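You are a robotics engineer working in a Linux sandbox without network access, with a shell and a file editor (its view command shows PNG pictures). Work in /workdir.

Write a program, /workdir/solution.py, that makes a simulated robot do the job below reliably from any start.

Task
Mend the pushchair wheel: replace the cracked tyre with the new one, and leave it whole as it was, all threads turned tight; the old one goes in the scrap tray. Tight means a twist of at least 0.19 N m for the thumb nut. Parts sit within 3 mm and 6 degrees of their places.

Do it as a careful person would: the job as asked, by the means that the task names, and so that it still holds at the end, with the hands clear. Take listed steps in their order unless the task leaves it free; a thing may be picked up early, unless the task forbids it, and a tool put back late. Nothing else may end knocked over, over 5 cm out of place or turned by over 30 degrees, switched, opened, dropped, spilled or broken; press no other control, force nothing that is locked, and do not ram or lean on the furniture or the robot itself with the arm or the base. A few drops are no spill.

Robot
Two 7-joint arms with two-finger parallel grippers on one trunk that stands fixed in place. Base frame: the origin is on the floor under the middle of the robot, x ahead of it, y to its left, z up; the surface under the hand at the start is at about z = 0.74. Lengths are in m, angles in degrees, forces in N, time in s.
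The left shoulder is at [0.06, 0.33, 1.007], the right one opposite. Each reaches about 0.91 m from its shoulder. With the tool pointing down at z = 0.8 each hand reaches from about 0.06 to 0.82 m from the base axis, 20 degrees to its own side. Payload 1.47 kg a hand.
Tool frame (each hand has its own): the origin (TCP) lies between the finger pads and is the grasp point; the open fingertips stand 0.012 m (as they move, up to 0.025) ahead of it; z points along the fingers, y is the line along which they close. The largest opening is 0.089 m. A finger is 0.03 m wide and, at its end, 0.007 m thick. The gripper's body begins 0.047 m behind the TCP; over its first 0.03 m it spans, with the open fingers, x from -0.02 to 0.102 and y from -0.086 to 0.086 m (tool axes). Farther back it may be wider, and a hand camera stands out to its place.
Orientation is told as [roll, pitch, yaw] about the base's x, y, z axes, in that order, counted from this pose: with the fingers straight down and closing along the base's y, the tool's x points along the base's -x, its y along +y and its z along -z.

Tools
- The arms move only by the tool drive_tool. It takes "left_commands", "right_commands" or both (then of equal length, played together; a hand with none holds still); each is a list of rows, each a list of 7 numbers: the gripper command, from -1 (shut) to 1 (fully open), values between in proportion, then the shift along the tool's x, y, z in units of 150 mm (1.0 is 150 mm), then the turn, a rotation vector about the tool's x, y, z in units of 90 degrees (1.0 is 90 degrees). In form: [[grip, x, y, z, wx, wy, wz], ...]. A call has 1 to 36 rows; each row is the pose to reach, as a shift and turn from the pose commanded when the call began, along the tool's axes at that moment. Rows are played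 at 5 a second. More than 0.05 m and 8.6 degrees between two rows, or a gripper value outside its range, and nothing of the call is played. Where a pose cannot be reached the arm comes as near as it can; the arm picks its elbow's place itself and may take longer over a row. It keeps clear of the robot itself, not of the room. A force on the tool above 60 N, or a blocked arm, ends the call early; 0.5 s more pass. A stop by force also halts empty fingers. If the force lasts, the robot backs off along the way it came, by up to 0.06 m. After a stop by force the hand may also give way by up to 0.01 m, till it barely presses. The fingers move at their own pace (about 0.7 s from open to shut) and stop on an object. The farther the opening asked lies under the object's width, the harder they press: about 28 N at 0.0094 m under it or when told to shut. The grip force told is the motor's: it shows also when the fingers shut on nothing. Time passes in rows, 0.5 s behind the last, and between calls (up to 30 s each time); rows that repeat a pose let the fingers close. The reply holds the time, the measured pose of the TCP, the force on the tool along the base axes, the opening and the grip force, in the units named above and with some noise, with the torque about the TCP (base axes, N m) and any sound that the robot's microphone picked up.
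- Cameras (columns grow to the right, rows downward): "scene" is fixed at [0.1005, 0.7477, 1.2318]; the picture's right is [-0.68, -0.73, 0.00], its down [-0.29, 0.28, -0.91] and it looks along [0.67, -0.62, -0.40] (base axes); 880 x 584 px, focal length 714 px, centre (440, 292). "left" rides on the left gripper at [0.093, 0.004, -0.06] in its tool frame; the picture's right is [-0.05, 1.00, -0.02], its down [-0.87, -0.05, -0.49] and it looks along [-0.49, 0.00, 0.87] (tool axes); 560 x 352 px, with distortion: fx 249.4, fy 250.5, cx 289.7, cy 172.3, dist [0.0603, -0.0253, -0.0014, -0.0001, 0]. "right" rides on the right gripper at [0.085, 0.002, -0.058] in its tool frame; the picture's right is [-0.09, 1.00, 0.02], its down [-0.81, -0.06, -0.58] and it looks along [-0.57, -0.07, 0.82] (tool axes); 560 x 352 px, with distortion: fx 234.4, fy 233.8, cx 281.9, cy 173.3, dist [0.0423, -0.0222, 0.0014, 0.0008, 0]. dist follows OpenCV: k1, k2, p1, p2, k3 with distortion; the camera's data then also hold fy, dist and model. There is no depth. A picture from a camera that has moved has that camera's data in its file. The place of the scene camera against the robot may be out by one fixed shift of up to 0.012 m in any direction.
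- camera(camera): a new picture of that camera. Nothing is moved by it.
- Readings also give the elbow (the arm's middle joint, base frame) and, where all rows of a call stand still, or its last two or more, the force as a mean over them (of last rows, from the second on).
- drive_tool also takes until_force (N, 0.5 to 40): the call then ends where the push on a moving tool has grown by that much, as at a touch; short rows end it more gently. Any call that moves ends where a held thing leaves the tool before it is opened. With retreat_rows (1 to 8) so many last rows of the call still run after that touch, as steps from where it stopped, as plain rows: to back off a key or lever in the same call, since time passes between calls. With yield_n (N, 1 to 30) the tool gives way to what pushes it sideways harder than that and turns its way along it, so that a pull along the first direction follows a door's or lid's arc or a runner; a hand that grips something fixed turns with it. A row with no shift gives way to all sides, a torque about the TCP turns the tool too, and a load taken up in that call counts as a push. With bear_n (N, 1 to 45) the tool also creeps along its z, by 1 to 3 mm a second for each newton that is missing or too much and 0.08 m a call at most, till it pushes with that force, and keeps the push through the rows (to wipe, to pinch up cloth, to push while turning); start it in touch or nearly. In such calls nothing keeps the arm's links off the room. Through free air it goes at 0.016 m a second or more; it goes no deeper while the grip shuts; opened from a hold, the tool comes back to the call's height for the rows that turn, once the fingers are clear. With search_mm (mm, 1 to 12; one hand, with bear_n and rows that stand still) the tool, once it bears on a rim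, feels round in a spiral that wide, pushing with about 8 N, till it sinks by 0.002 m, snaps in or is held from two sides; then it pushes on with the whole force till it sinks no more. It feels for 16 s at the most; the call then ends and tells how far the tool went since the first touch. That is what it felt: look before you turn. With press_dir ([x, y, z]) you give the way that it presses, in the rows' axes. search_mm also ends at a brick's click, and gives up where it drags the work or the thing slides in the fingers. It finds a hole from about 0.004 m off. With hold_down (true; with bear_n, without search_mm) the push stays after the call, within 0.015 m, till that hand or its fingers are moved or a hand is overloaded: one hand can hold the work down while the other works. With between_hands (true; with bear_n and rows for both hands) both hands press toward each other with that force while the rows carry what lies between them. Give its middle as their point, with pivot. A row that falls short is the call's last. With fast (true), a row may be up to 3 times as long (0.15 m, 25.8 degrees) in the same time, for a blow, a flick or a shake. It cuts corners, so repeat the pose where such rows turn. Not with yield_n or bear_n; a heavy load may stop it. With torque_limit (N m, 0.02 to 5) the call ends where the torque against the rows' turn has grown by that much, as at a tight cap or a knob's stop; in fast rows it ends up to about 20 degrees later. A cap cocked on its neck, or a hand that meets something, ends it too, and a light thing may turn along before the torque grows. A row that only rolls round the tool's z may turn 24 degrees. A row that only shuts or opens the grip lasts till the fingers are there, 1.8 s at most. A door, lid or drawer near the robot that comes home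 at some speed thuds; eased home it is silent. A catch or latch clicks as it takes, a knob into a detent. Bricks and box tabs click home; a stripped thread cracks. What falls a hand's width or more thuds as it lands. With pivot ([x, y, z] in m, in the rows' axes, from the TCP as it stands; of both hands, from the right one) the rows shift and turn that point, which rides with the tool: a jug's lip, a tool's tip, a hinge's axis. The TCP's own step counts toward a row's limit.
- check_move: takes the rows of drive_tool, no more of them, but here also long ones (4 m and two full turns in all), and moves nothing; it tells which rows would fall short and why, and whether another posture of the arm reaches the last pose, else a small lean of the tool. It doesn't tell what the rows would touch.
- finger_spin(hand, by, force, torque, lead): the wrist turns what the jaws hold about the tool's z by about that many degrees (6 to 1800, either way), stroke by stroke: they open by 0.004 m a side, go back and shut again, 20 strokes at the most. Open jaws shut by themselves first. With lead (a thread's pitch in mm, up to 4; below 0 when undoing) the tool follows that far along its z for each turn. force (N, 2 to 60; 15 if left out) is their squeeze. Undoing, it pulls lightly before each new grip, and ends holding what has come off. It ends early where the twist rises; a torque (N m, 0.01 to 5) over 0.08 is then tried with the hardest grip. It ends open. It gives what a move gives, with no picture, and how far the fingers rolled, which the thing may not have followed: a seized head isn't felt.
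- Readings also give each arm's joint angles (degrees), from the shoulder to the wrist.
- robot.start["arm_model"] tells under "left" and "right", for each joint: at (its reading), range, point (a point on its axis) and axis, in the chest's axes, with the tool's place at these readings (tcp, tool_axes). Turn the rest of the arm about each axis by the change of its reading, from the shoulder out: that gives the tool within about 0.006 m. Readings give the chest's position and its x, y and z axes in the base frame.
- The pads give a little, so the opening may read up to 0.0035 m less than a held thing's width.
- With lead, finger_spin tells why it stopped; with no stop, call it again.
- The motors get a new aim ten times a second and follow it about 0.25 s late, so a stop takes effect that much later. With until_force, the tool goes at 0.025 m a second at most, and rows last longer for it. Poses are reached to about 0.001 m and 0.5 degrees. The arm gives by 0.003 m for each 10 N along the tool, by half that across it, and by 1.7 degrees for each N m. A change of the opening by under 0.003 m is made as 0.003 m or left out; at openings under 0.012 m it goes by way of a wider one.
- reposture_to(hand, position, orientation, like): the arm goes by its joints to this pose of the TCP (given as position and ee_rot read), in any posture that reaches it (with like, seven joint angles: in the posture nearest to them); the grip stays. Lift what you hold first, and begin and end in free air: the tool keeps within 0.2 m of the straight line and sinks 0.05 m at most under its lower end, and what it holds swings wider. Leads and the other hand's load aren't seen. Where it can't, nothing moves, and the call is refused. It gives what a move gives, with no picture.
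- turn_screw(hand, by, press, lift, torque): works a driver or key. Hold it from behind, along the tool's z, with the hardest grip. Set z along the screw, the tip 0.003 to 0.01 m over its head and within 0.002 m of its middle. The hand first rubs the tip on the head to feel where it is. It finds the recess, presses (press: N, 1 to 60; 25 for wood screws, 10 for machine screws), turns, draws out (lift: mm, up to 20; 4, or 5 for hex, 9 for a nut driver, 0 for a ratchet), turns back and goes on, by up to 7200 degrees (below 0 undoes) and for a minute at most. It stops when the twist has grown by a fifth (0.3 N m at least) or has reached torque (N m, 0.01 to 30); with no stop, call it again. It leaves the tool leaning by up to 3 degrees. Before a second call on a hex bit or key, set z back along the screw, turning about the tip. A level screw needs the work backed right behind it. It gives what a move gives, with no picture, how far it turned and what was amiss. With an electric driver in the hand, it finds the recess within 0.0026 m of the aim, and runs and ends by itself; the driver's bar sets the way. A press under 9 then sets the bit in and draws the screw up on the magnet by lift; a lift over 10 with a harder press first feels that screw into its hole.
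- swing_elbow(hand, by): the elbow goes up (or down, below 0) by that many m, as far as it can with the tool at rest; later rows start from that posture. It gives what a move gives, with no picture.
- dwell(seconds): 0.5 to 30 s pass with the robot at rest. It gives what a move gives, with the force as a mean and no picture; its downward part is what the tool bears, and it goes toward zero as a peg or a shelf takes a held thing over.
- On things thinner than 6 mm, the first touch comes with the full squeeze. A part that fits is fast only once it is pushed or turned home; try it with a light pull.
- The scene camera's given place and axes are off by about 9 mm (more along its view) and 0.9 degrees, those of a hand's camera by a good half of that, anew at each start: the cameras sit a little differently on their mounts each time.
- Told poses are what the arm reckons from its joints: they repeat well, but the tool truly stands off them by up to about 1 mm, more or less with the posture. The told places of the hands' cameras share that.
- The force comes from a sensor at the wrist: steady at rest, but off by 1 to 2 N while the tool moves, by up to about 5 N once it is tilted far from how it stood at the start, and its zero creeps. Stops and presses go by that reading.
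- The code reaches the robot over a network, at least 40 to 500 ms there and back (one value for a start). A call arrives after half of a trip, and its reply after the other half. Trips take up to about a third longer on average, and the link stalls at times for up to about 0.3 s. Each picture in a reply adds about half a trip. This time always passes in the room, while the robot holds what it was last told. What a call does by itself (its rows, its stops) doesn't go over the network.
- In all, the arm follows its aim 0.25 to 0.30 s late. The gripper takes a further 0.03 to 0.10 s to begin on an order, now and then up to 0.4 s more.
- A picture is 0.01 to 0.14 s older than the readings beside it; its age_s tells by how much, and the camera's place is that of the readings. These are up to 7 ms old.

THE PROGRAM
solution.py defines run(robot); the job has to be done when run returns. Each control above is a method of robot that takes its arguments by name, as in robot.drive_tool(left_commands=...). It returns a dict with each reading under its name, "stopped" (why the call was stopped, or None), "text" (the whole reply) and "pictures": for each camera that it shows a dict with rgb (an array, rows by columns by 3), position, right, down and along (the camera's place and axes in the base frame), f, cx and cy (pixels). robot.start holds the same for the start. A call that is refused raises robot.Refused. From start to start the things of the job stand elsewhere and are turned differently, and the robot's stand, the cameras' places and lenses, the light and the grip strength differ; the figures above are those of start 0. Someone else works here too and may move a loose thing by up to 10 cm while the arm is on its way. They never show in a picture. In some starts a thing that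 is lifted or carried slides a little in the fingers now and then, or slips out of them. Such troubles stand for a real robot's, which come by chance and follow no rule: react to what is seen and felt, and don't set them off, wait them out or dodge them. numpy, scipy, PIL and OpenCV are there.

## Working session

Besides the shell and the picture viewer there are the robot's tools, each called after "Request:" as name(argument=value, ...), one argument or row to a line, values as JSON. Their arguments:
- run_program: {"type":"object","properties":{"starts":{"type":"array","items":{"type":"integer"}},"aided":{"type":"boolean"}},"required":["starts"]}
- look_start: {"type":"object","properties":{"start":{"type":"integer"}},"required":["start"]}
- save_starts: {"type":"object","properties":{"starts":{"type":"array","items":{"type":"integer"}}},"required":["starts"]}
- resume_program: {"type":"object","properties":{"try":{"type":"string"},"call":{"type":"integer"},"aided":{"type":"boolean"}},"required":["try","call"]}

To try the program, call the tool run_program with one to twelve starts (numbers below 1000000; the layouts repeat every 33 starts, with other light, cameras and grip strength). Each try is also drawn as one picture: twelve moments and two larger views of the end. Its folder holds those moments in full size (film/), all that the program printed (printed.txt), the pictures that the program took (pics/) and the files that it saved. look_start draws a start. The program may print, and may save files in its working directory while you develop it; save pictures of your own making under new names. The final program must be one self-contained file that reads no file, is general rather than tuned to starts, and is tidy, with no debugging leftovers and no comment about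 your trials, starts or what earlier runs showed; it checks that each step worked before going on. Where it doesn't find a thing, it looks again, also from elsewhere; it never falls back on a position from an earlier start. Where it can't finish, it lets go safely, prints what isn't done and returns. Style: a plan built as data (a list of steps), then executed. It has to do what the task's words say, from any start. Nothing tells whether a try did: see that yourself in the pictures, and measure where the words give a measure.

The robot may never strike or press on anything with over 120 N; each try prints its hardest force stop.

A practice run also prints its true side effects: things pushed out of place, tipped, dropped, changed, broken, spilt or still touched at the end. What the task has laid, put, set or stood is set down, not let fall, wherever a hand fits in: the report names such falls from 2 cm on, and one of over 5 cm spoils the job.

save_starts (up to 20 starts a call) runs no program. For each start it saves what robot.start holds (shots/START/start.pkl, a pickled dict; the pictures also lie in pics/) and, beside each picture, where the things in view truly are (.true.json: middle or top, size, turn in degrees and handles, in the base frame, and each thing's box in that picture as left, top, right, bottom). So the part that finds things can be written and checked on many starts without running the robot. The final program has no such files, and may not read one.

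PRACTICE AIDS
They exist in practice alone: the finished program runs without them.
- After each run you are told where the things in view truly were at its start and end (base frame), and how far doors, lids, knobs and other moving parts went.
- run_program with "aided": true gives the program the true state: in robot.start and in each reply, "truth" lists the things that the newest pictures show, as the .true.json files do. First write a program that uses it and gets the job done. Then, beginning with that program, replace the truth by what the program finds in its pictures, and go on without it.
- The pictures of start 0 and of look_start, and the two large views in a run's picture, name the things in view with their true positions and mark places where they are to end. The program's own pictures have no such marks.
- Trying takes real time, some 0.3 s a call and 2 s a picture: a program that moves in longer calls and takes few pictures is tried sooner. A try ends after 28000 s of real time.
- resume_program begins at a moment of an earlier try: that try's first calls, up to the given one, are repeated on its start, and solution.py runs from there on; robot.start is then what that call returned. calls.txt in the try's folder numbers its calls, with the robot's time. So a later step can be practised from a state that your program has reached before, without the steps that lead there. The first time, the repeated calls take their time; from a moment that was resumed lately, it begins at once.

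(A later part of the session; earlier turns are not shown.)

View /workdir/runs/049_start1005/film.png

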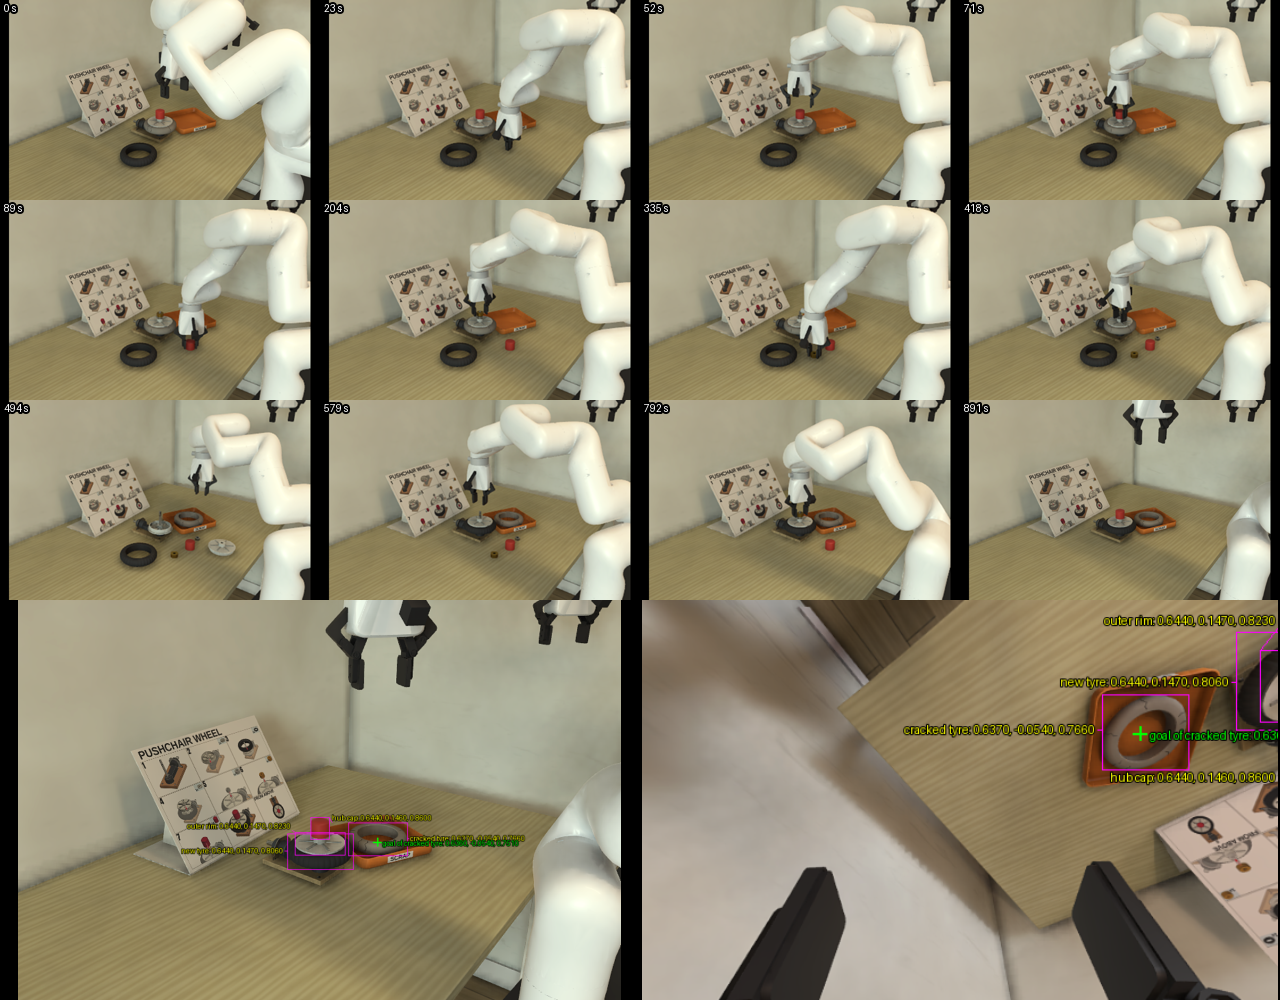

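```bash
cd /workdir && cat runs/049_start1005/printed.txt; echo ------; sed -n 420,900p solution.py
```

```text
Trying to take the outer rim off: the left arm did not arrive: stopped in row 8 (left hand): the held thing left the tool; the commanded pose is now the measured one
The wheel is mended, and the cracked tyre lies in the scrap tray.
------
            graze = np.arctan2(upward, across) - np.arccos(np.minimum(1.0, tube / np.hypot(across, upward)))
            points.append((radius + tube * np.cos(graze))[:, None] * out + np.outer(height + tube * np.sin(graze), UP))
            tangents.append(np.gradient(points[-1], axis=0))
        points, tangents = np.vstack(points), np.vstack(tangents)
        seen = np.ones(len(points), bool)
        for radius, bottom, top in self.drums:
            seen &= ray_radii(points, eye, bottom, top)[0] > radius - 0.0002
        if self.bore:
            seen[:inner] &= ray_radii(points[:inner], eye, *self.bore[1:])[1] < self.bore[0] + 0.0002
        return points[seen], unit(tangents[seen])


class Square:
    """A square tray with round corners; points is its top edge."""

    def __init__(self, half, corner, height):
        straight = np.linspace(corner - half, half - corner, 30)
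        angles = np.linspace(0, np.pi / 2, 7)[1:-1]
        quarter = np.vstack([np.stack([half + 0 * straight, straight], -1),
                             half - corner + corner * np.stack([np.cos(angles), np.sin(angles)], -1)])
        flat = np.vstack([quarter @ np.linalg.matrix_power([[0, 1], [-1, 0]], k) for k in range(4)])
        self.points = np.column_stack([flat, np.full(len(flat), height)])
        self.tangents = unit(np.roll(self.points, -1, 0) - np.roll(self.points, 1, 0))
        self.face = ring(0.85 * half, height / 2, 12)

    def contour(self, eye):
        """The outline: the top edge of the walls that face away from the eye, the bottom edge of the others."""
        facing = ((eye - self.points) * np.cross(self.tangents, UP)).sum(-1) > 0
        return np.where(facing[:, None], self.points * [1, 1, 0], self.points), self.tangents


def match_contours(views, shape, pose_of, slack, spans, mount_of=None):
    """Fits numbers, which pose_of turns into a foot and axes, so that the shape's contour meets the edges.

    slack tells how far each number may stray from nought. Returns the numbers and the share of the
    contour that lies on an edge.
    """
    slack = np.array(slack, float)
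    numbers, share = np.zeros(len(slack)), 0.0

    def posed(values):
        for view in views if mount_of else ():
            view.remount(mount_of(values))
        return pose_of(values)

    def misses(values):
        foot, axes = posed(values)
        return np.concatenate([(view.project(foot + points @ axes.T) * normals).sum(-1) - targets
                               for view, points, normals, targets, _ in marks])

    for span in spans:
        foot, axes = posed(numbers)
        marks = []
        for view in views:
            points, tangents = shape.contour((view.position - foot) @ axes)
            seen = view.shows(foot + points @ axes.T)
            if seen.sum() < max(15, 0.3 * len(seen)):
                return numbers, 0.0
            points, tangents = points[seen], tangents[seen]
            pixels = view.project(foot + points @ axes.T)
            normals = view.normals(foot + points @ axes.T, tangents @ axes.T)
            offsets, *quality = view.find_edges(pixels, normals, span)
            marks.append((view, points, normals, (pixels * normals).sum(-1) + offsets, quality))
        strength, in_line = np.hstack([quality for *_, quality in marks])
        for _ in range(3):
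            miss = misses(numbers)
            slopes = np.stack([(misses(numbers + step) - miss) / 1e-5 for step in 1e-5 * np.eye(len(slack))], -1)
            weights = np.clip(strength / 8 - 0.15, 0, 1) / (1 + (miss / (0.4 * span)) ** 2) ** 2
            numbers = numbers - np.linalg.solve(slopes.T @ (weights[:, None] * slopes) + np.diag(slack ** -2),
                                                slopes.T @ (weights * miss) + numbers / slack ** 2)
        pixels_per_metre = views[0].picture["f"] / np.linalg.norm(views[0].position - foot)
        close = np.abs(misses(numbers)) < max(0.9, 0.0006 * pixels_per_metre)
        share = float(np.mean(close & (strength > np.where(in_line > 0.3, 1.5, 4.0))))
    return numbers, share


def fit_pose(view, shape, foot, axes, slack, frame=UPRIGHT, spans=NEAR):
    """Refines a pose; slack holds three shifts and three turns (radians) along the frame's axes."""
    def pose_of(numbers):
        return foot + frame @ numbers[:3], turned(frame @ numbers[3:]) @ axes

    numbers, share = match_contours([view], shape, pose_of, np.maximum(slack, 1e-5), spans)
    return Sighting(share, *pose_of(numbers))


def where_coloured(view, mask, feet, face):
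    """The feet at which five or more of the face's points show the mask's colour."""
    misses = np.zeros(len(feet))
    for point in face:
        misses += 1 - sample(mask, view.project(feet + point), cv2.BORDER_CONSTANT)
        feet, misses = (kept[misses < len(face) - 4.2] for kept in (feet, misses))
    return feet


def search(view, shape, colour, feet, slack, attitudes=(UPRIGHT,), frame=UPRIGHT, coarse=False):
    """Tries the shape at those of the feet where its colour shows, and refines the likeliest poses.

    feet is one set of places for all the attitudes, or a set for each.
    """
    blur, stride, kept, spans = (2.5, 3, 16, FAR) if coarse else (0.8, 1, 4, NEAR)
    mask, directions, likely = view.coloured(**colour), view.edge_directions(blur), []
    for axes, places in zip(attitudes, np.broadcast_to(feet, (len(attitudes), *np.shape(feet)[-2:]))):
        places = where_coloured(view, mask, places, shape.face @ axes.T) if colour else places
        places = places[np.abs(view.facing(places, axes)) > EDGE_ON]
        tiles = np.floor(places[:, :2] / 0.05) @ [1, 1000]
        for tile in (places[tiles == number] for number in np.unique(tiles)):
            points, tangents = (v[::stride] @ axes.T for v in shape.contour((view.position - tile.mean(0)) @ axes))
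            edges = sample(directions, view.project(tile[:, None] + points), cv2.BORDER_CONSTANT)
            scores = (edges * doubled(view.normals(tile.mean(0) + points, tangents))).sum(-1).mean(-1)
            likely.append(Sighting(scores.max(), tile[scores.argmax()], axes))
    likely.sort(key=lambda sighting: -sighting.share)
    return best_of(fit_pose(view, shape, foot, axes, slack, frame, spans)
                   for score, foot, axes in likely[:kept] if score > 0.12)


def best_of(sightings):
    return max(sightings, key=lambda sighting: sighting.share, default=UNSEEN)


def fit_mount(views, shape, colour, crisp_shape, foot):
    """The foot of a thing at a known level, and the camera's mount, that make views from all sides agree.

    How the single views disagree gives the camera's shift roughly; the crisp shape then refines all at once.
    """
    feet = level_grid(foot, 0.06, 0.0015, np.arange(-0.032, 0.033, 0.004))
    sightings = [(view, search(view, shape, colour, feet, ROUGH)) for view in views]
    equations = [np.column_stack([UPRIGHT[:, :2], -view.told_axes.T, seen.foot - foot - view.shift])
                 for view, seen in sightings if seen.share > 0.5]
    if len(equations) < 4:
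        raise Trouble("the hand's camera does not show the work clearly")
    rough = np.linalg.lstsq(*np.hsplit(np.vstack(equations), [5]), rcond=None)[0].ravel()

    def pose_of(numbers):
        return foot + [*(rough[:2] + numbers[:2]), 0], UPRIGHT

    def mount_of(numbers):
        return numbers[2:] + [*rough[2:], 0, 0, 0]

    fine, share = match_contours(views, crisp_shape, pose_of, [0.01] * 5 + [0.015] * 3, FAR, mount_of)
    if share < SURE:
        raise Trouble("the hand camera's pictures do not agree")
    return pose_of(fine)[0], mount_of(fine)


def spoke_angle(views, foot):
    """The bearing of the outer rim's six spokes, from the edges that run out from its middle."""
    points = np.concatenate([ring(radius, 0.02, 240) for radius in np.arange(0.024, 0.044, 0.002)])
    wave, total = np.exp(6j * np.arctan2(points[:, 1], points[:, 0])), 0
    for view in views:
        light = sample(view.channels, view.project(foot + points))[:, 0].reshape(-1, 240)
        edges = np.minimum(np.abs(np.roll(light, 1, 1) - np.roll(light, -1, 1)), 12).ravel()
        seen = view.shows(foot + points) & (ray_radii(points, view.position - foot, 0.018, 0.072)[0] > 0.022)
        total += (edges[seen] - edges[seen].mean()) @ wave[seen] if seen.any() else 0
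    return float(np.degrees(np.angle(total)) / 6)


class TableMap:
    """Where pictures show bare table, apart from the known (foot, radius) things, and where clutter."""

    PITCH = 0.01

    def __init__(self, views, middle, known):
        self.cells = level_grid(middle, 0.5, self.PITCH)
        side = int(np.sqrt(len(self.cells)))
        taken = np.any([apart(self.cells, foot) < radius for foot, radius in known], axis=0)
        bare, odd = np.zeros((2, side, side), bool)
        for view in views:
            colours = sample(cv2.GaussianBlur(view.rgb, (0, 0), 1.5), view.project(self.cells)) + 1
            light, tint = np.log(colours.sum(-1)), colours / colours.sum(-1, keepdims=True)
            seen = view.shows(self.cells)
            usual = seen & ~taken & (apart(self.cells, middle) < 0.3) & (self.cells[:, 0] < middle[0])
            unusual = seen & ~taken & ((np.linalg.norm(tint - np.median(tint[usual], 0), axis=-1) > 0.035)
                                       | (np.abs(light - np.median(light[usual])) > 0.55))
            odd |= binary_opening(unusual.reshape(side, side), np.ones((2, 2))) & ~bare
            bare |= seen.reshape(side, side) & ~odd
        self.room = self.PITCH * distance_transform_edt(bare).ravel()
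        heights = np.minimum(0.015 + 1.5 * self.PITCH * distance_transform_edt(odd)[odd], 0.27)
        self.clutter = self.cells[odd.ravel()] + heights[:, None] * UP


# ---------------------------------------------------------------- the things

AXLE_TOP = 0.124
STAND = np.array([  # upright drums round it: along the fork, beside it, top, radius and bottom
    *((along, 0, 0.013, 0.046, -1) for along in np.linspace(0.004, 0.087, 6)),  # the plate
    *((*corner, 0.013, 0.015, -1) for corner in product((-0.029, 0.12), (-0.033, 0.033))),
    (0.112, 0, 0.055, 0.035, -1),  # the swivel
    (0, 0, 0.058, 0.055, 0.04),  # the inner rim
    (0, 0, AXLE_TOP, 0.012, -1)])
THREAD_PITCH_MM = 1.5
TRAY_FLOOR = 0.004
CAP_WALL = 0.0318  # its height without the dome

RED = dict(hue=(-28, 24), saturation=(0.45, 1), value=(0.1, 1))
ORANGE = dict(hue=(5, 42), saturation=(0.5, 1), value=(0.2, 1))
BRASS = dict(hue=(20, 70), saturation=(0.4, 1))
GREY = dict(saturation=(0, 0.42), value=(0.12, 1))
BLACK = dict(value=(0, 0.32))


@dataclass(frozen=True, eq=False)
class Part:
    name: str
    shape: Round
    colour: dict
    radius: float
    height: float
    seat: float  # of its foot over the table, on the finished wheel
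    width: float  # between the fingers that hold it
    opening: float  # of the fingers that go round it
    depth: float  # of its foot under the TCP
    offset: float = 0.0  # of its axis beside the TCP: a tyre is taken by its wall
    entry: float = AXLE_TOP  # of its foot over the table, where it begins to slide on
    proud: float = 0.0  # over its seat, until it is turned or pressed home

    @property
    def large(self):
        return self.radius > 0.05

    def droop(self, axes):
        """How far its lowest point lies under its foot in this attitude."""
        return self.radius * np.hypot(*axes[:2, 2]) + self.height * max(-axes[2, 2], 0.0)


def bush(radius, height):
    return Round(((radius + 0.0053) / 2, height), [(r, z) for r in (radius, 0.0053) for z in (0, height)],
                 drums=[(radius, 0, height)])


CAP_SHAPE = Round((0.012, 0.016), [(0.02, 0), (0.02, CAP_WALL)], drums=[(0.02, 0, CAP_WALL)])
RIM_SHAPE = Round((0.035, 0.018), [(0.055, 0.018), (0.0135, 0.032), (0.0053, 0.032)], drums=[(0.0135, 0.018, 0.032)])
RIM_LIP_SHAPE = Round((0.035, 0.018), [(0.045, 0.032)])  # shows when it lies upside down
TYRE_SHAPE = Round((0.061, 0.028), [(0.05, 0.0013), (0.05, 0.028)], bore=(0.05, 0.0013, 0.028),
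                   tread=(0.0575, 0.015, 0.0156))
WHEEL_SHAPE = Round((0.012, 0.129), [(0.055, 0.078), (0.02, 0.095), (0.02, 0.1268)],
                    drums=[(0.02, 0.095, 0.1268), (0.055, 0.06, 0.078)], tread=(0.0575, 0.015, 0.0596))
FLANGE_SHAPE = Round((0.035, 0.078), [(0.055, 0.078)], drums=[(0.022, 0.092, 0.132)])
TRAY_SHAPE = Square(0.0993, 0.018, 0.0272)

CAP = Part("hub cap", CAP_SHAPE, RED, 0.02, 0.036, seat=0.095, width=0.0395, opening=0.06, depth=0.028, proud=0.002)
NUT = Part("thumb nut", bush(0.0148, 0.014), BRASS, 0.015, 0.014, seat=0.102, width=0.0285, opening=0.045,
           depth=0.027, proud=0.009)
SPACER = Part("spacer", bush(0.011, 0.01), GREY, 0.011, 0.01, seat=0.092, width=0.0215, opening=0.04, depth=0.0275)
RIM = Part("outer rim", RIM_SHAPE, GREY, 0.055, 0.032, seat=0.06, width=0.027, opening=0.042, depth=0.0485)
OLD_TYRE, NEW_TYRE = (Part(name, TYRE_SHAPE, colour, 0.072, 0.03, seat=0.044, width=0.0215, opening=0.04,
                           depth=0.0475, offset=0.0588, entry=0.058)
                      for name, colour in (("cracked tyre", GREY), ("new tyre", BLACK)))


# ---------------------------------------------------------------- the work

TOLD_TABLE = 0.74
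TRAVEL_HEIGHT = 0.185
BETWEEN_ARMS = (0.36, 0.0)
LOOKOUTS = list(product((0.42, 0.65), (-0.35, 0.0, 0.35)))  # from where the table is searched for a lost part
WORKING_TURN = -60  # of the hand against the arm's bearing: the camera is then on the robot's side
TOPPLED = 45  # the lean from which on a part has to be stood up again
LYING, PROPPED = ([tipped(toward, by) for toward in range(0, 360, 15)] for by in (90, 48))
PITCHES = (-22, 48)  # between which the hand keeps clear of the table
LEANS = ((-22, PITCHES[0]), (22, PITCHES[1]))  # the hand's least and greatest roll and pitch
LEANING_REACH = 0.085  # what leaning the hand adds to the reach
TIGHT = 0.3  # N m
UNSURE_LEVELS = (-0.016, -0.008, 0.0, 0.008, 0.016)  # to try while the table and the cameras are not measured

Choice = namedtuple("Choice", "place angles drawback", defaults=[0.0])  # of a pose for the hand


class Hold(namedtuple("Hold", "part foot axes")):
    """How a part sits in the fingers, in the tool's axes."""

    @property
    def by_faces(self):
        return abs(self.axes[1, 2]) > 0.7

    def fits(self, gap):
        """Whether fingers that have shut to this gap hold the part, and nothing with it."""
        expected = self.part.height if self.by_faces else self.part.width
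        return abs(gap - expected) < 0.005 and gap < 2 * self.part.radius + 0.0007


class Job:
    """What is known of the work, and the skills that the plan calls. Each step may be begun again."""

    def __init__(self, robot):
        self.robot = robot
        readings = dict(robot.start)
        self.arms = [Arm(robot, side, readings) for side in SHOULDERS]
        self.main = self.arm = self.arms[0]
        self.hub = np.array([0.55, 0.0, TOLD_TABLE])  # where the axle meets the table
        self.map = self.tray = self.spokes = None
        self.fork = UPRIGHT  # the axes of the stand
        self.as_taken = None  # the hold that each look at the held part starts from, so that errors don't add up
        self.fallen = None  # a part that has slipped out and has not been set down since
        self.poses = {}
        self.failed_grasps = []
        self.rim_overturned = False

    # ------------------------------------------------------------ getting about

    @property
    def table(self):
        return self.hub[2]

    @property
    def hold(self):
        return self.arm.hold

    @property
    def travel_level(self):
        hanging = self.hold.foot[2] + self.hold.part.droop(self.held_pose()[1]) if self.hold else 0.0
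        return self.table + max(TRAVEL_HEIGHT, AXLE_TOP + 0.011 + hanging)

    def partner(self, arm):
        return next(other for other in self.arms if other is not arm)

    def rise(self):
        """Lifts the hand over everything on the table. Empty fingers first back out the way they point."""
        arm = self.arm
        if arm.aim[2] < self.table + 0.06 and not self.hold and np.hypot(*arm.aim_angles[:2]) > 5:
            arm.move(arm.aim - 0.06 * arm.axes[:, 2], step=0.01)
        if arm.aim[2] < self.travel_level - 0.003:
            arm.move(at_height(arm.aim, self.travel_level), step=0.01 if self.hold else 0.025)

    def travel(self, place, angles, gap=None):
        """Goes up, over everything on the table, and down to a pose."""
        arm, step = self.arm, 0.03 if self.hold else 0.04
        self.rise()
        arm.raise_elbow()
        way = [at_height(place, max(place[2], self.travel_level)), place]
        swing = HAND_LENGTH * np.radians(max(np.hypot(*leaning[:2]) for leaning in (arm.aim_angles, angles)))
        if swing > 0.01:
            # The wrist of a leaning hand swings out as the hand turns, which takes reach to spare.
            arm.move(arm.drawn_in(arm.aim, swing + 0.008), step=step)
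            way.insert(0, arm.drawn_in(way[0], swing + 0.008))
        arm.move(*way, angles=angles, gap=gap, step=step, rest=1)

    def hover(self, place, height, turn):
        """Holds the hand over a place, or as near to that as it reaches."""
        place = self.arm.nearest_reached(at_height(place, self.table + height))
        self.travel(place, [0, 0, self.arm.azimuth(place) + turn])

    def send(self, arm, posture):
        self.arm = arm
        if arm.place[2] < self.travel_level - 0.02:
            self.rise()
        arm.assume(posture)

    def call_up(self, arm):
        self.send(self.partner(arm), ASIDE)
        self.send(arm, READY)

    def work_with(self, arm):
        if arm is not self.arm:
            self.call_up(arm)

    # ------------------------------------------------------------ looking

    def look(self):
        arm = self.arm
        picture = self.robot.camera(camera=arm.side)["pictures"][arm.side]
        return View(picture, (arm.place, arm.axes, arm.gap), arm.mount)

    def views_of(self, place, height, spread, first_turn=WORKING_TURN):
        """Pictures of a place, each from somewhere else."""
        limit = max(abs(place[1]), 0.36)
        for turn, aside, higher in ((first_turn, 0, 0), (-20, 1, 0), (-110, -1, 0),
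                                    (-190, 0, 0.05), (-270, 0, 0.05), (-350, 0, 0.08)):
            self.hover([place[0], np.clip(place[1] + aside * spread, -limit, limit)], height + higher, turn)
            yield self.look()

    def on_wheel(self, part):
        """Whether the axle runs through the part."""
        foot = self.poses[part].foot
        return apart(foot, self.hub) < max(0.012, 0.85 * part.offset) and foot[2] > self.table + 0.02

    def on_table(self, part):
        _, foot, axes = self.poses[part]
        return abs(foot[2] - self.table) < 0.003 and lean(axes) < 8 and not self.in_tray(foot, -part.radius / 2)

    def seated(self, part, proud):
        _, foot, axes = self.poses[part]
        return (self.on_wheel(part) and apart(foot, self.hub) < 0.003 and lean(axes) < 4
                and foot[2] < self.table + part.seat + proud + 0.0025 and not (part is RIM and self.rim_overturned))

    def in_tray(self, places, margin):
        return np.abs((places - self.tray.foot) @ self.tray.axes)[..., :2].max(-1) < 0.1 - margin

    def spot_on_axle(self, view, part):
        feet = self.hub + np.arange(part.seat - 0.002, part.entry + 0.004, 0.001)[:, None] * UP
        shape = replace(part.shape, drums=[*part.shape.drums, (0.0056, 0, AXLE_TOP - part.seat)])
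        if not part.offset:
            return best_of(search(view, shape, part.colour, levels, [0.0003, 0.0003, 0.005, 0.01, 0.01, 0])
                           for levels in np.split(feet, [5]))
        tilts = [UPRIGHT] + [tipped(toward, 6) for toward in range(0, 360, 45)]
        return search(view, shape, part.colour, self.possible(part, feet), [0.003, 0.003, 0.005, 0.1, 0.1, 0], tilts)

    def possible(self, part, feet):
        """The feet within reach at which a part would neither be sunk in wheel or table, nor be its twin."""
        spare = np.max([arm.spare_reach(feet, self.table + TRAVEL_HEIGHT) for arm in self.arms], axis=0)
        lowest = self.table + np.where(apart(feet, self.hub) > 0.05, -0.005, part.seat - 0.009)
        feet = feet[(feet[:, 2] > lowest) & (spare + part.offset > -LEANING_REACH)]
        for other, pose in self.poses.items():
            if other is not part and other.shape is part.shape:
                feet = feet[apart(feet, pose.foot) > 0.03]
        return feet

    def ground(self, view, part, reach):
        """A fine grid on the table and the tray's floor, where the part would show and be large enough."""
        feet = self.possible(part, level_grid(at_height(self.poses[part].foot, self.table), reach, 0.002))
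        feet = feet[np.linalg.norm(feet - view.position, axis=-1) < 38 * part.radius]
        feet = feet[ray_radii(feet - self.hub, view.position - self.hub, 0.0, 0.06)[0] > 0.055]
        feet[self.in_tray(feet, 0.0), 2] += TRAY_FLOOR
        return feet

    def spot_standing(self, view, part, reach, least=SURE):
        feet = self.ground(view, part, reach)
        on_table = search(view, part.shape, part.colour, feet, [0.005, 0.005, 0.0003, 0, 0, 0])
        return best_of(seen for seen, bar in ((on_table, least), (self.spot_on_axle(view, part), FAIR))
                       if seen.share > bar)

    def spot_again(self, view, part, pose):
        slack = [0.003, 0.003, 0.05 * part.radius, 0.03, 0.03, 0.05 * (lean(pose.axes) > TOPPLED)]
        seen = fit_pose(view, part.shape, pose.foot, pose.axes, slack)
        return seen if seen.share > FAIR else UNSEEN

    def spot_leaning(self, view, part, reach):
        """Seeks a large part that rests on something: gently tipped anywhere, or propped against the wheel."""
        middle = at_height(self.poses[part].foot, self.table)
        near = self.possible(part, level_grid(middle, reach, 0.006, np.arange(0, 0.11, 0.02)))
        gentle = [tipped(toward, by) for by, each in ((0, 360), (15, 60), (30, 30)) for toward in range(0, 360, each)]
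        steep = [tipped(toward, by) for by in (40, 55, 70) for toward in range(0, 360, 15)]
        at_wheel = [level_grid(self.hub + 0.08 * heading(bearing(axes[:, 2])), 0.036, 0.006,
                               part.droop(axes) + np.array([-0.008, 0.003, 0.014])) for axes in steep]
        sightings = [search(view, part.shape, part.colour, feet, [0.02] * 3 + [0.3, 0.3, 0.1], attitudes, coarse=True)
                     for feet, attitudes in ((near, gentle), (at_wheel, steep))]
        return best_of(seen for seen in sightings if seen.share > FAIR and len(self.possible(part, seen.foot[None])))

    def spot_lying(self, view, part, reach):
        feet = self.ground(view, part, reach) + part.radius * UP
        seen = search(view, part.shape, part.colour, feet, [0.005, 0.005, 0.0005, 0, 0, 0.2], LYING)
        return seen if seen.share > SURE else UNSEEN

    def spot_propped(self, view, part, reach):
        feet = self.ground(view, part, reach) + part.droop(PROPPED[0]) * UP
        seen = search(view, part.shape, part.colour, feet, [0.005, 0.005, 0.001, 0.05, 0.05, 0.2], PROPPED)
        return seen if seen.share > SURE + 0.2 else UNSEEN

    def spot_on_rim(self, view, part, _):
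        feet = level_grid(self.hub, 0.06, 0.0015, (0.078,))
        feet = feet[np.abs(apart(feet, self.hub) - 0.04) < 0.02]
        attitudes = LYING[::2] + [UPRIGHT] + [tipped(toward, 15) for toward in range(0, 360, 60)]
        seen = best_of(search(view, part.shape, part.colour, feet + part.droop(axes) * UP,
                              [0.005, 0.005, 0.002] + [0.1] * 3, [axes]) for axes in attitudes)
        return seen if seen.share > SURE + 0.1 else UNSEEN

    def tell_ends(self, view, seen):
        """The cap's outline is much the same either way round, but its open end is darker than its lip."""
        share, foot, axes = seen
        facing = view.facing(foot + CAP_WALL / 2 * axes[:, 2], axes)
        if abs(facing) < EDGE_ON:
            return UNSEEN
        end = foot + CAP_WALL * axes[:, 2] * (facing > 0)
        inside, lip = (np.median(sample(view.rgb, view.project(end + ring(radius, 0, 24) @ axes.T))[:, 0])
                       for radius in (0.008, 0.0185))
        if (inside < 0.8 * lip) != (facing > 0):
            return seen
        length = np.interp(abs(axes[2, 2]), [0, 1], [CAP_WALL, CAP.height])
        return Sighting(share, foot + length * axes[:, 2], axes * [1, -1, -1])

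    def note(self, part, seen):
        """Keeps a sighting; how a round part is turned about its axis is carried over from before."""
        tilt = tipped(bearing(seen.axes[:, 2]), lean(seen.axes))
        self.poses[part] = seen._replace(axes=tilt @ spun(bearing(self.poses[part].axes[:, 0])))

    def confirmed(self, part, seen):
        """Whether a part is where it was expected, or else shows in its new place from another side as well.

        Amid clutter, whose print is full of round shapes, a small part has to show more clearly.
        """
        if self.poses[part].share and np.linalg.norm(seen.foot - self.poses[part].foot) < 0.015:
            return True
```

```bash
cd /workdir && sed -n 900,1270p solution.py
```

```text
            return True
        least = SURE
        if not part.large and (apart(self.map.clutter, seen.foot) < TableMap.PITCH).any():
            least += 0.13
            if seen.share < least:
                return False
        first = self.arm.yaw - self.arm.azimuth(self.arm.aim)
        for turn in (turn for turn in (-20, -110, -200, -290) if abs(turn - first) > 35):
            self.hover(seen.foot - 0.06 * heading(self.arm.azimuth(seen.foot) + turn), 0.225, turn)
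            view = self.look()
            again = self.spot_again(view, part, seen)
            if again.share > least and abs(view.facing(seen.foot, seen.axes)) > EDGE_ON:
                return apart(again.foot, seen.foot) < 0.002 + part.radius / 10
        return False

    def locate(self, part):
        fallen_ways = [self.spot_leaning] if part.large else [self.spot_lying, self.spot_propped, self.spot_on_rim]
        last = self.poses[part].foot
        lookouts = [last, *sorted(LOOKOUTS, key=lambda place: apart(place, last))[:3]]
        for place, reach, height in [(last, 0.13, TRAVEL_HEIGHT)] + [(place, 0.45, 0.23) for place in lookouts]:
            for view in self.views_of(place, height, reach / 2):
                for spot in (self.spot_standing, *fallen_ways):
                    seen = spot(view, part, reach)
                    if seen.share and part is CAP and apart(seen.foot, self.hub) > 0.005:
                        seen = self.tell_ends(view, seen)
                    if seen.share and self.confirmed(part, seen):
                        self.note(part, seen)
                        return self.inspect_rim(view) if part is RIM else None
        raise Trouble(f"the {part.name} is not to be seen")

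    def inspect_rim(self, view):
        """Notes which face of the outer rim is up, and how its spokes are turned."""
        share, foot, axes = self.poses[RIM]
        self.rim_overturned = fit_pose(view, RIM_LIP_SHAPE, foot, axes, [0.002] * 3 + [0.05] * 3).share > 0.65
        turn = wrap(spoke_angle([view], foot) - self.spokes - bearing(axes[:, 0]), 60)
        self.poses[RIM] = Sighting(share, foot, axes @ spun(turn))

    def spot_tray(self, view, middle, reach):
        """Returns whether the tray shows, and notes its place if that is a new one."""
        if self.hold:
            view.tyre_in_hand = self.held_pose()
            again = fit_pose(view, TRAY_SHAPE, *self.tray[1:], [0.002, 0.002, 0.001, 0, 0, 0.02])
            if again.share > SURE + 0.1 and apart(again.foot, self.tray.foot) < 0.005:
                return True
        attitudes = [spun(angle) for angle in range(0, 90, 5)]
        feet = level_grid(at_height(middle, self.table), reach, 0.004)
        slack = [0.01, 0.01, 0.001 if self.arm.mount.any() else 0.01, 0, 0, 0.1]
        seen = search(view, TRAY_SHAPE, ORANGE, feet, slack, attitudes)
        if seen.share > SURE + 0.1:
            self.tray = seen._replace(foot=at_height(seen.foot, self.table))
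        return seen.share > SURE + 0.1

    def locate_tray(self):
        if not any(self.spot_tray(view, self.tray.foot, 0.15) for view in self.views_of(self.tray.foot, 0.24, 0.1)):
            raise Trouble("the scrap tray is not to be seen")

    def calibrate(self, shape, colour, crisp_shape, foot):
        """Sees a round thing from all sides, which tells both its foot and how the camera sits on the hand."""
        self.hover(foot, 0.215, -40)
        views = []
        for height, turns in ((0.215, (-40, -160, -280)), (0.16, (-280, -160, -40))):
            for turn in turns:
                place = self.arm.nearest_reached(at_height(foot, self.table + height))
                self.arm.move(place, angles=[0, 0, self.arm.azimuth(foot) + turn], gap=FULL_GAP, rest=2)
                views.append(self.look())
        foot, self.arm.mount = fit_mount(views, shape, colour, crisp_shape, foot)
        return foot, views

    # ------------------------------------------------------------ making room

    def obstacles(self, but=None):
        """Upright drums round all that stands on the table."""
        drums = [(*(self.hub + self.fork @ top), radius, self.table + bottom) for *top, radius, bottom in STAND]
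        drums += [(*(self.tray.foot + self.tray.axes @ point), 0.003, 0) for point in TRAY_SHAPE.points]
        drums += [(*(foot + max(part.shape.circles)[1] * UP), part.radius, foot[2] * self.on_wheel(part))
                  for part, (_, foot, _) in self.poses.items() if part is not but]
        return np.array(drums + [(*point, 0.006, 0) for point in self.map.clutter])

    def yaws(self, place):
        """The yaws that the wrist allows at a place."""
        return self.arm.azimuth(place) + np.arange(-350, 0, 10)

    def roomiest(self, part, foot, choices):
        """The place and angles that leave the hand most room while it handles this part at this place.

        What stands on the part's own axis is as near on one side as on any other, and so does not count.
        """
        drums, underside = self.obstacles(but=part), hand_underside(part.opening)
        drums = drums[(apart(drums, foot) > 0.003) & (apart(drums, foot) < 0.33)]
        if self.hold and self.askew(90):
            # The part will be picked up once more, with the hand leaning the other way.
            underside = np.vstack([underside, underside @ turned(np.radians([0, np.ptp(PITCHES), 0]))])

        def cost(choice):
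            place, angles, drawback = choice
            room = room_at(place + underside @ tool_axes(angles).T, drums)
            spare = self.arm.spare_reach(place, self.travel_level)
            at_wrist = self.arm.spare_leaning(place, angles, self.travel_level)
            cramped = (np.maximum(0.015 - room, 0) ** 2).sum() + max(0.002 - room.min(), 0) + max(0.006 - at_wrist, 0)
            twisted = abs(angles[2] - self.arm.azimuth(place) - WORKING_TURN)
            failures = sum(apart(place, where) < 0.015 and np.abs(wrap(how - angles)).max() < 20
                           for where, how in self.failed_grasps)
            stretched = 10 * max(0.1 - spare, 0) + 300 * max(0.01 - spare, 0)
            return drawback + 1e4 * cramped + twisted / 200 + stretched + 40 * failures

        return min(choices, key=cost)[:2]

    def roomiest_yaw(self, foot):
        choices = [Choice(*self.hand_pose(foot, yaw)) for yaw in self.yaws(foot)]
        return self.roomiest(self.hold.part, foot, choices)[1][2]

    def free_spot(self, radius, arms, but=None):
        """A bare place near the wheel, well within reach, with room for the fingers round it."""
        cells, drums = self.map.cells, self.obstacles(but)
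        usable = (self.map.room > radius) & (apart(cells, self.hub) < 0.4) & ~self.in_tray(cells, 0.0)
        cells, room = cells[usable], self.map.room[usable]
        room = np.minimum(room + 0.015, (apart(cells[:, None], drums) - drums[:, 3]).min(1)) - radius
        spare = np.min([arm.spare_reach(cells, self.table + TRAVEL_HEIGHT) for arm in arms], axis=0)
        far = apart(cells, self.hub)
        merit = 8 * np.minimum(room, 0.05) + 2 * np.minimum(spare, 0.11) - np.abs(far - 0.16)
        merit[(room < 0.012) | (spare < -radius / 2)] = -np.inf
        if not np.isfinite(merit).any():
            raise Trouble("there is no room on the table")
        return at_height(cells[merit.argmax()], self.table)

    # ------------------------------------------------------------ handling

    def held_pose(self, hold=None):
        _, foot, axes = hold or self.hold
        return self.arm.place + self.arm.axes @ foot, self.arm.axes @ axes

    def hold_of(self, part, seen):
        return Hold(part, (seen.foot - self.arm.place) @ self.arm.axes, self.arm.axes.T @ seen.axes)

    def leaned(self, place, angles):
        """The hand's angles, leaned so as to bring the wrist nearer where the arm would else fall short."""
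        lack = np.clip(0.01 - self.arm.spare_leaning(place, angles, self.travel_level), 0, 0.1)
        return angles - np.degrees(1.15 * lack / HAND_LENGTH) * heading(self.arm.azimuth(place) + 90 - angles[2])

    def hand_pose(self, foot, yaw, righted=True):
        """Where the hand has to be for the held part to stand on this place, as nearly upright as it can."""
        def place_for(angles):
            axes = tool_axes(angles)
            return foot + self.hold.part.droop(axes @ self.hold.axes) * UP - axes @ self.hold.foot

        x, y, z = TOOL_DOWN @ self.hold.axes[:, 2] if righted and not self.hold.by_faces else UP
        level = [*np.clip(np.degrees([np.arcsin(y), -np.arctan2(x, z)]), *LEANS), yaw]
        leaned = self.leaned(place_for(level), level)
        return place_for(leaned), leaned

    def askew(self, by=12):
        return lean(TOOL_DOWN @ self.hold.axes) > by

    def gripping(self, part):
        return self.arm.gap > 0.35 * part.width and self.arm.read("finger_force") > 5

    def require_grip(self):
        if not self.gripping(self.hold.part):
            raise Trouble(f"the {self.hold.part.name} has slipped out of the fingers")

    def require_straight(self, within=12):
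        """Puts a part down again, to be taken anew, unless it is seen to sit straight in the fingers."""
        if not self.check_hold() or self.askew(within):
            name = self.hold.part.name
            self.park()
            raise Trouble(f"the {name} sat askew in the fingers")

    def check_hold(self):
        """Sees how the part sits in the fingers now. Returns whether that could be made out."""
        self.require_grip()
        part, view, frame = self.hold.part, self.look(), self.arm.axes
        foot, axes = self.held_pose(self.as_taken)
        slack = [0.004, 0.001, 0.004, 0.1, 0.1, 0] if part.offset else [0.0007, 0.0002, 0.004, 0.01, 0.04, 0]
        seen = fit_pose(view, part.shape, foot, axes, slack, frame)
        shifts = np.array([*product(range(-10, 11), [0], range(-10 if part.large else -3, 17))]) / 1000 @ frame.T
        sags = (-8, -4, 0, 4, 8) if part.offset else (0,)
        turns = np.radians([(sag, swing, 0) for sag in sags for swing in range(-30, 31, 5)]) @ frame.T
        colour = {} if part.offset else part.colour  # too much of a tyre is outside the picture to go by that
        for enough, wider in ((0.8, 1), (FAIR, 2)):
            if seen.share < enough and (part.large or not self.askew(TOPPLED)):
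                slid = search(view, part.shape, colour, foot + wider * shifts, slack, turned(wider * turns) @ axes,
                              frame, coarse=wider > 1)
                if slid.share > FAIR and slid.share > seen.share + 0.08 + 7 * np.linalg.norm(slid.foot - foot):
                    seen, self.as_taken = slid, self.hold_of(part, slid)
        if seen.share > FAIR:
            self.arm.hold = self.hold_of(part, seen)
        return seen.share > FAIR

    def straight_grasps(self, part):
        """The hand's poses that take a part along its axis, or as nearly so as the hand can lean."""
        def place_for(side, angles):
            _, across, along = tool_axes(angles).T
            return pads - side * unit(across - (across @ axis) * axis) - PAD_DEPTH * along

        _, foot, axes = self.poses[part]
        toward, tilt = bearing(axes[:, 2]), lean(axes) if lean(axes) > 4 else 0.0
        axis = tipped(toward, tilt)[:, 2]
        deeper = 0.006 if part.large and tilt > 10 else 0.0
        pads = foot + axis * (part.depth - PAD_DEPTH - deeper)
        for yaw, side in product(self.yaws(foot), {part.offset, -part.offset}):
            x, y, z = tipped(toward - yaw, tilt)[:, 2]
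            aligned = [*np.clip(np.degrees([-np.arcsin(y), np.arctan2(x, z)]), *LEANS), yaw]
            leaned = self.leaned(place_for(side, aligned), aligned)
            crooked = 100 * (1 + tool_axes(aligned)[:, 2] @ axis) + 0.3 * abs(leaned[0] - aligned[0])
            yield Choice(place_for(side, leaned), leaned, crooked)

    def slanted_grasps(self, part):
        """The hand's poses that reach under the wheel, or take a toppled part.

        That is best held across its width, to be tipped upright. By its faces it can only be moved into the open.
        """
        _, foot, axes = self.poses[part]
        yaws, middle = self.yaws(foot), foot + part.height / 2 * axes[:, 2]
        if TOPPLED < lean(axes) < 180 - TOPPLED:
            yaws = yaws.mean() + wrap(bearing(axes[:, 2]) + np.arange(0, 360, 90) - yaws.mean())
        for pitch, yaw in product((PITCHES[0], 0, 20, 40), yaws):
            across, closing, along = tool_axes([0, pitch, yaw]).T
            level = foot[2] - part.droop(axes) + 0.002 + 0.015 * abs(across[2]) - tip_length(part.width) * along[2]
            wrong_end = part is CAP and heading(yaw) @ axes[:, 2] > 0.5
            yield Choice(middle + along * (level - middle[2]) / along[2], [0, pitch, yaw],
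                         5 + pitch / 20 + 5 * wrong_end + 15 * abs(closing @ axes[:, 2]))

    def grasps(self, part):
        """The hand's poses that get the part between the pads; a small one may sit near their edge."""
        def pinches(choice):
            x, _, z = (foot + part.height / 2 * axes[:, 2] - choice.place) @ tool_axes(choice.angles)
            return abs(x) < 0.012 and z < tip_length(part.width) + 0.0015

        _, foot, axes = self.poses[part]
        upright = part.large or lean(axes) < TOPPLED
        centred = list(self.straight_grasps(part)) if upright else []
        if part.large or self.on_wheel(part) and upright:
            return centred
        shifted = (Choice(place + shift * heading(angles[2]), angles, drawback + 400 * abs(shift))
                   for place, angles, drawback in (*centred, *self.slanted_grasps(part))
                   for shift in (0, -0.008, 0.008, -0.014, 0.014))
        return list(filter(pinches, shifted))

    def hidden(self, part, view):
        """Whether a small part that is off the axle lies behind something in this view."""
        sight = np.linspace(self.poses[part].foot + part.height * UP, view.position, 40)
        return not (part.large or self.on_wheel(part)) and room_at(sight, self.obstacles(but=part)).min() < 0.008

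    def reach_for(self, part):
        """Sets the open fingers round a part, looking again on the way down."""
        arm, before = self.arm, self.poses[part]
        place, angles = self.roomiest(part, before.foot, self.grasps(part))
        self.failed_grasps.append((place, np.array(angles)))
        along = tool_axes(angles)[:, 2]
        straight = along @ before.axes[:, 2] < -0.98
        back = -along * (part.height + tip_length(part.opening) - part.depth + 0.01 if straight else 0.06)
        self.travel(at_height(place + back, self.travel_level), angles, part.opening)
        if arm.feel_down(place + back, 8, step=0.02):
            raise Trouble(f"the hand met something on the way to the {part.name}")
        arm.move()
        self.look_closely(part)
        _, foot, axes = self.poses[part]
        place = place + foot - before.foot
        arm.move(place + back, place, step=0.004, until_force=4)
        if np.linalg.norm(arm.place - place) > 0.0035:
            raise Trouble(f"the fingers met something on the way to the {part.name}")
        if not self.on_wheel(part):
            view = self.look()
            seen = fit_pose(view, part.shape, foot, axes, [0.002] * 3 + [0] * 3)
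            if seen.share < 0.4 and not self.hidden(part, view):
                raise Trouble(f"the {part.name} is not between the fingers")

    def look_closely(self, part):
        """Makes sure that a part is still in its place, and refines that."""
        view, before = self.look(), self.poses[part]
        if self.on_table(part) or self.seated(part, part.proud):
            seen = self.spot_standing(view, part, 0.01, FAIR)
        else:
            seen = self.spot_again(view, part, before)
        if seen.share and np.linalg.norm(seen.foot - before.foot) < 0.008:
            self.note(part, seen)
        elif not self.hidden(part, view):
            self.poses[part] = before._replace(share=0.0)
            raise Trouble(f"the {part.name} is no longer where it was")
        if self.seated(part, 0.0) and not part.offset:
            self.note(part, seen._replace(foot=self.hub + part.seat * UP))

    def pick(self, part):
        """Takes a part from where it was last seen, and lifts it."""
        arm = self.arm
        self.reach_for(part)
        in_hand = (self.poses[part].foot - arm.place) @ arm.axes
        if part is NUT and self.on_wheel(NUT):
            self.unscrew()
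        else:
            arm.move(gap=0)
        hold = Hold(part, in_hand, arm.axes.T @ self.poses[part].axes)
        hold.foot[1] = np.copysign(part.height / 2 if hold.by_faces else part.offset, in_hand[1])
        if not self.gripping(part) or not hold.fits(arm.gap):
            raise Trouble(f"the fingers did not get hold of the {part.name}")
        arm.hold = self.as_taken = hold
        start, angles = arm.aim, arm.aim_angles
        if not self.work_free(part):
            self.require_grip()
            arm.move(start, angles=angles, step=0.004, until_force=20)
            self.release()
            raise Trouble(f"the {part.name} caught on something")
        self.rise()
        self.check_hold()
        self.failed_grasps.clear()

    def work_free(self, part):
        """Eases a part away from the wheel, so that it can be lifted straight up. Returns whether it came."""
        arm, (_, foot, axes), way, angles = self.arm, self.poses[part], [], None
        if part.offset and self.seated(part, 0.0):
            # A tyre that rubs on the inner rim drags it along. The axle would then stop the last, sideways leg.
            outward = heading(bearing(arm.aim - foot))
            way = [arm.aim + out * outward + up * UP for out, up in ((0.0007, 0), (0.0007, 0.034), (0.02, 0.034))]
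        elif part.offset and self.on_wheel(part):
            # One that hangs on the axle hooks under the inner rim, until it is swung level about its high side.
            toward = bearing(axes[:, 2])
            level = foot + part.offset * (UPRIGHT - tipped(toward, lean(axes))) @ heading(toward)
            *way, angles = self.hand_pose(at_height(level, max(level[2], self.table + part.entry)), arm.yaw)
        elif foot[2] < self.table + 0.04 and apart(foot, self.hub) < part.radius + 0.075:
            outward = (part.radius + 0.09 - apart(foot, self.hub)) * heading(bearing(foot - self.hub))
            way = [arm.aim + 0.005 * UP, arm.aim + 0.005 * UP + outward]
        return not way or not arm.move(*way, angles=angles, step=0.0015, until_force=8)

    def follow_nut(self):
        """Sets the open fingers level with the nut, wherever it stands on its thread."""
        seen = self.spot_on_axle(self.look(), NUT)
        if seen.share > SURE:
            self.poses[NUT] = seen
        self.arm.move(at_height(self.hub, self.poses[NUT].foot[2] + NUT.depth),
                      angles=[0, 0, self.arm.yaw], gap=NUT.opening, step=0.005)

    def unscrew(self):
        for by, force in [(360, 60)] + [(1800, 40)] * 6:
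            if not self.seated(NUT, NUT.proud - 0.004):
                # A nut that was let go at the very end of its thread catches there until it is turned forward.
                self.arm.spin(by=150, force=20, lead=THREAD_PITCH_MM)
            if "come off" in self.arm.spin(by=-by, force=force, lead=-THREAD_PITCH_MM):
                return
            self.follow_nut()
        raise Trouble("the thumb nut does not come off")

    def release(self):
        part = self.hold.part
        self.poses[part] = Sighting(1.0, *self.held_pose())
        self.arm.move(gap=self.arm.gap + 0.014)
        self.arm.hold, self.fallen, self.arm.caution = None, None, 0.0
        self.rise()

    def carry(self, foot, yaw):
        place, angles = self.hand_pose(foot, yaw, righted=not self.askew())
        self.travel(at_height(place, self.travel_level), angles)

    def lower(self, foot, yaw):
        place, angles = self.hand_pose(foot, yaw, righted=not self.askew())
        self.arm.move(at_height(place, self.arm.aim[2]), angles=angles)
        if self.arm.feel_down(place, 8, step=0.02):
            self.require_grip()
            self.avoid(foot)
        self.arm.move()

    def avoid(self, foot):
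        if apart(foot, self.hub) > 0.05:
            self.map.clutter = np.vstack([self.map.clutter, at_height(foot, self.table + 0.03)])
        raise Trouble(f"the {self.hold.part.name} met something on its way down")

    def set_down(self, foot, watch=lambda: None):
        """Stands the held part on a free place; watch looks at that place on the way down."""
        yaw = self.roomiest_yaw(foot)
        self.carry(foot, yaw)
        self.check_hold()
        watch()
```

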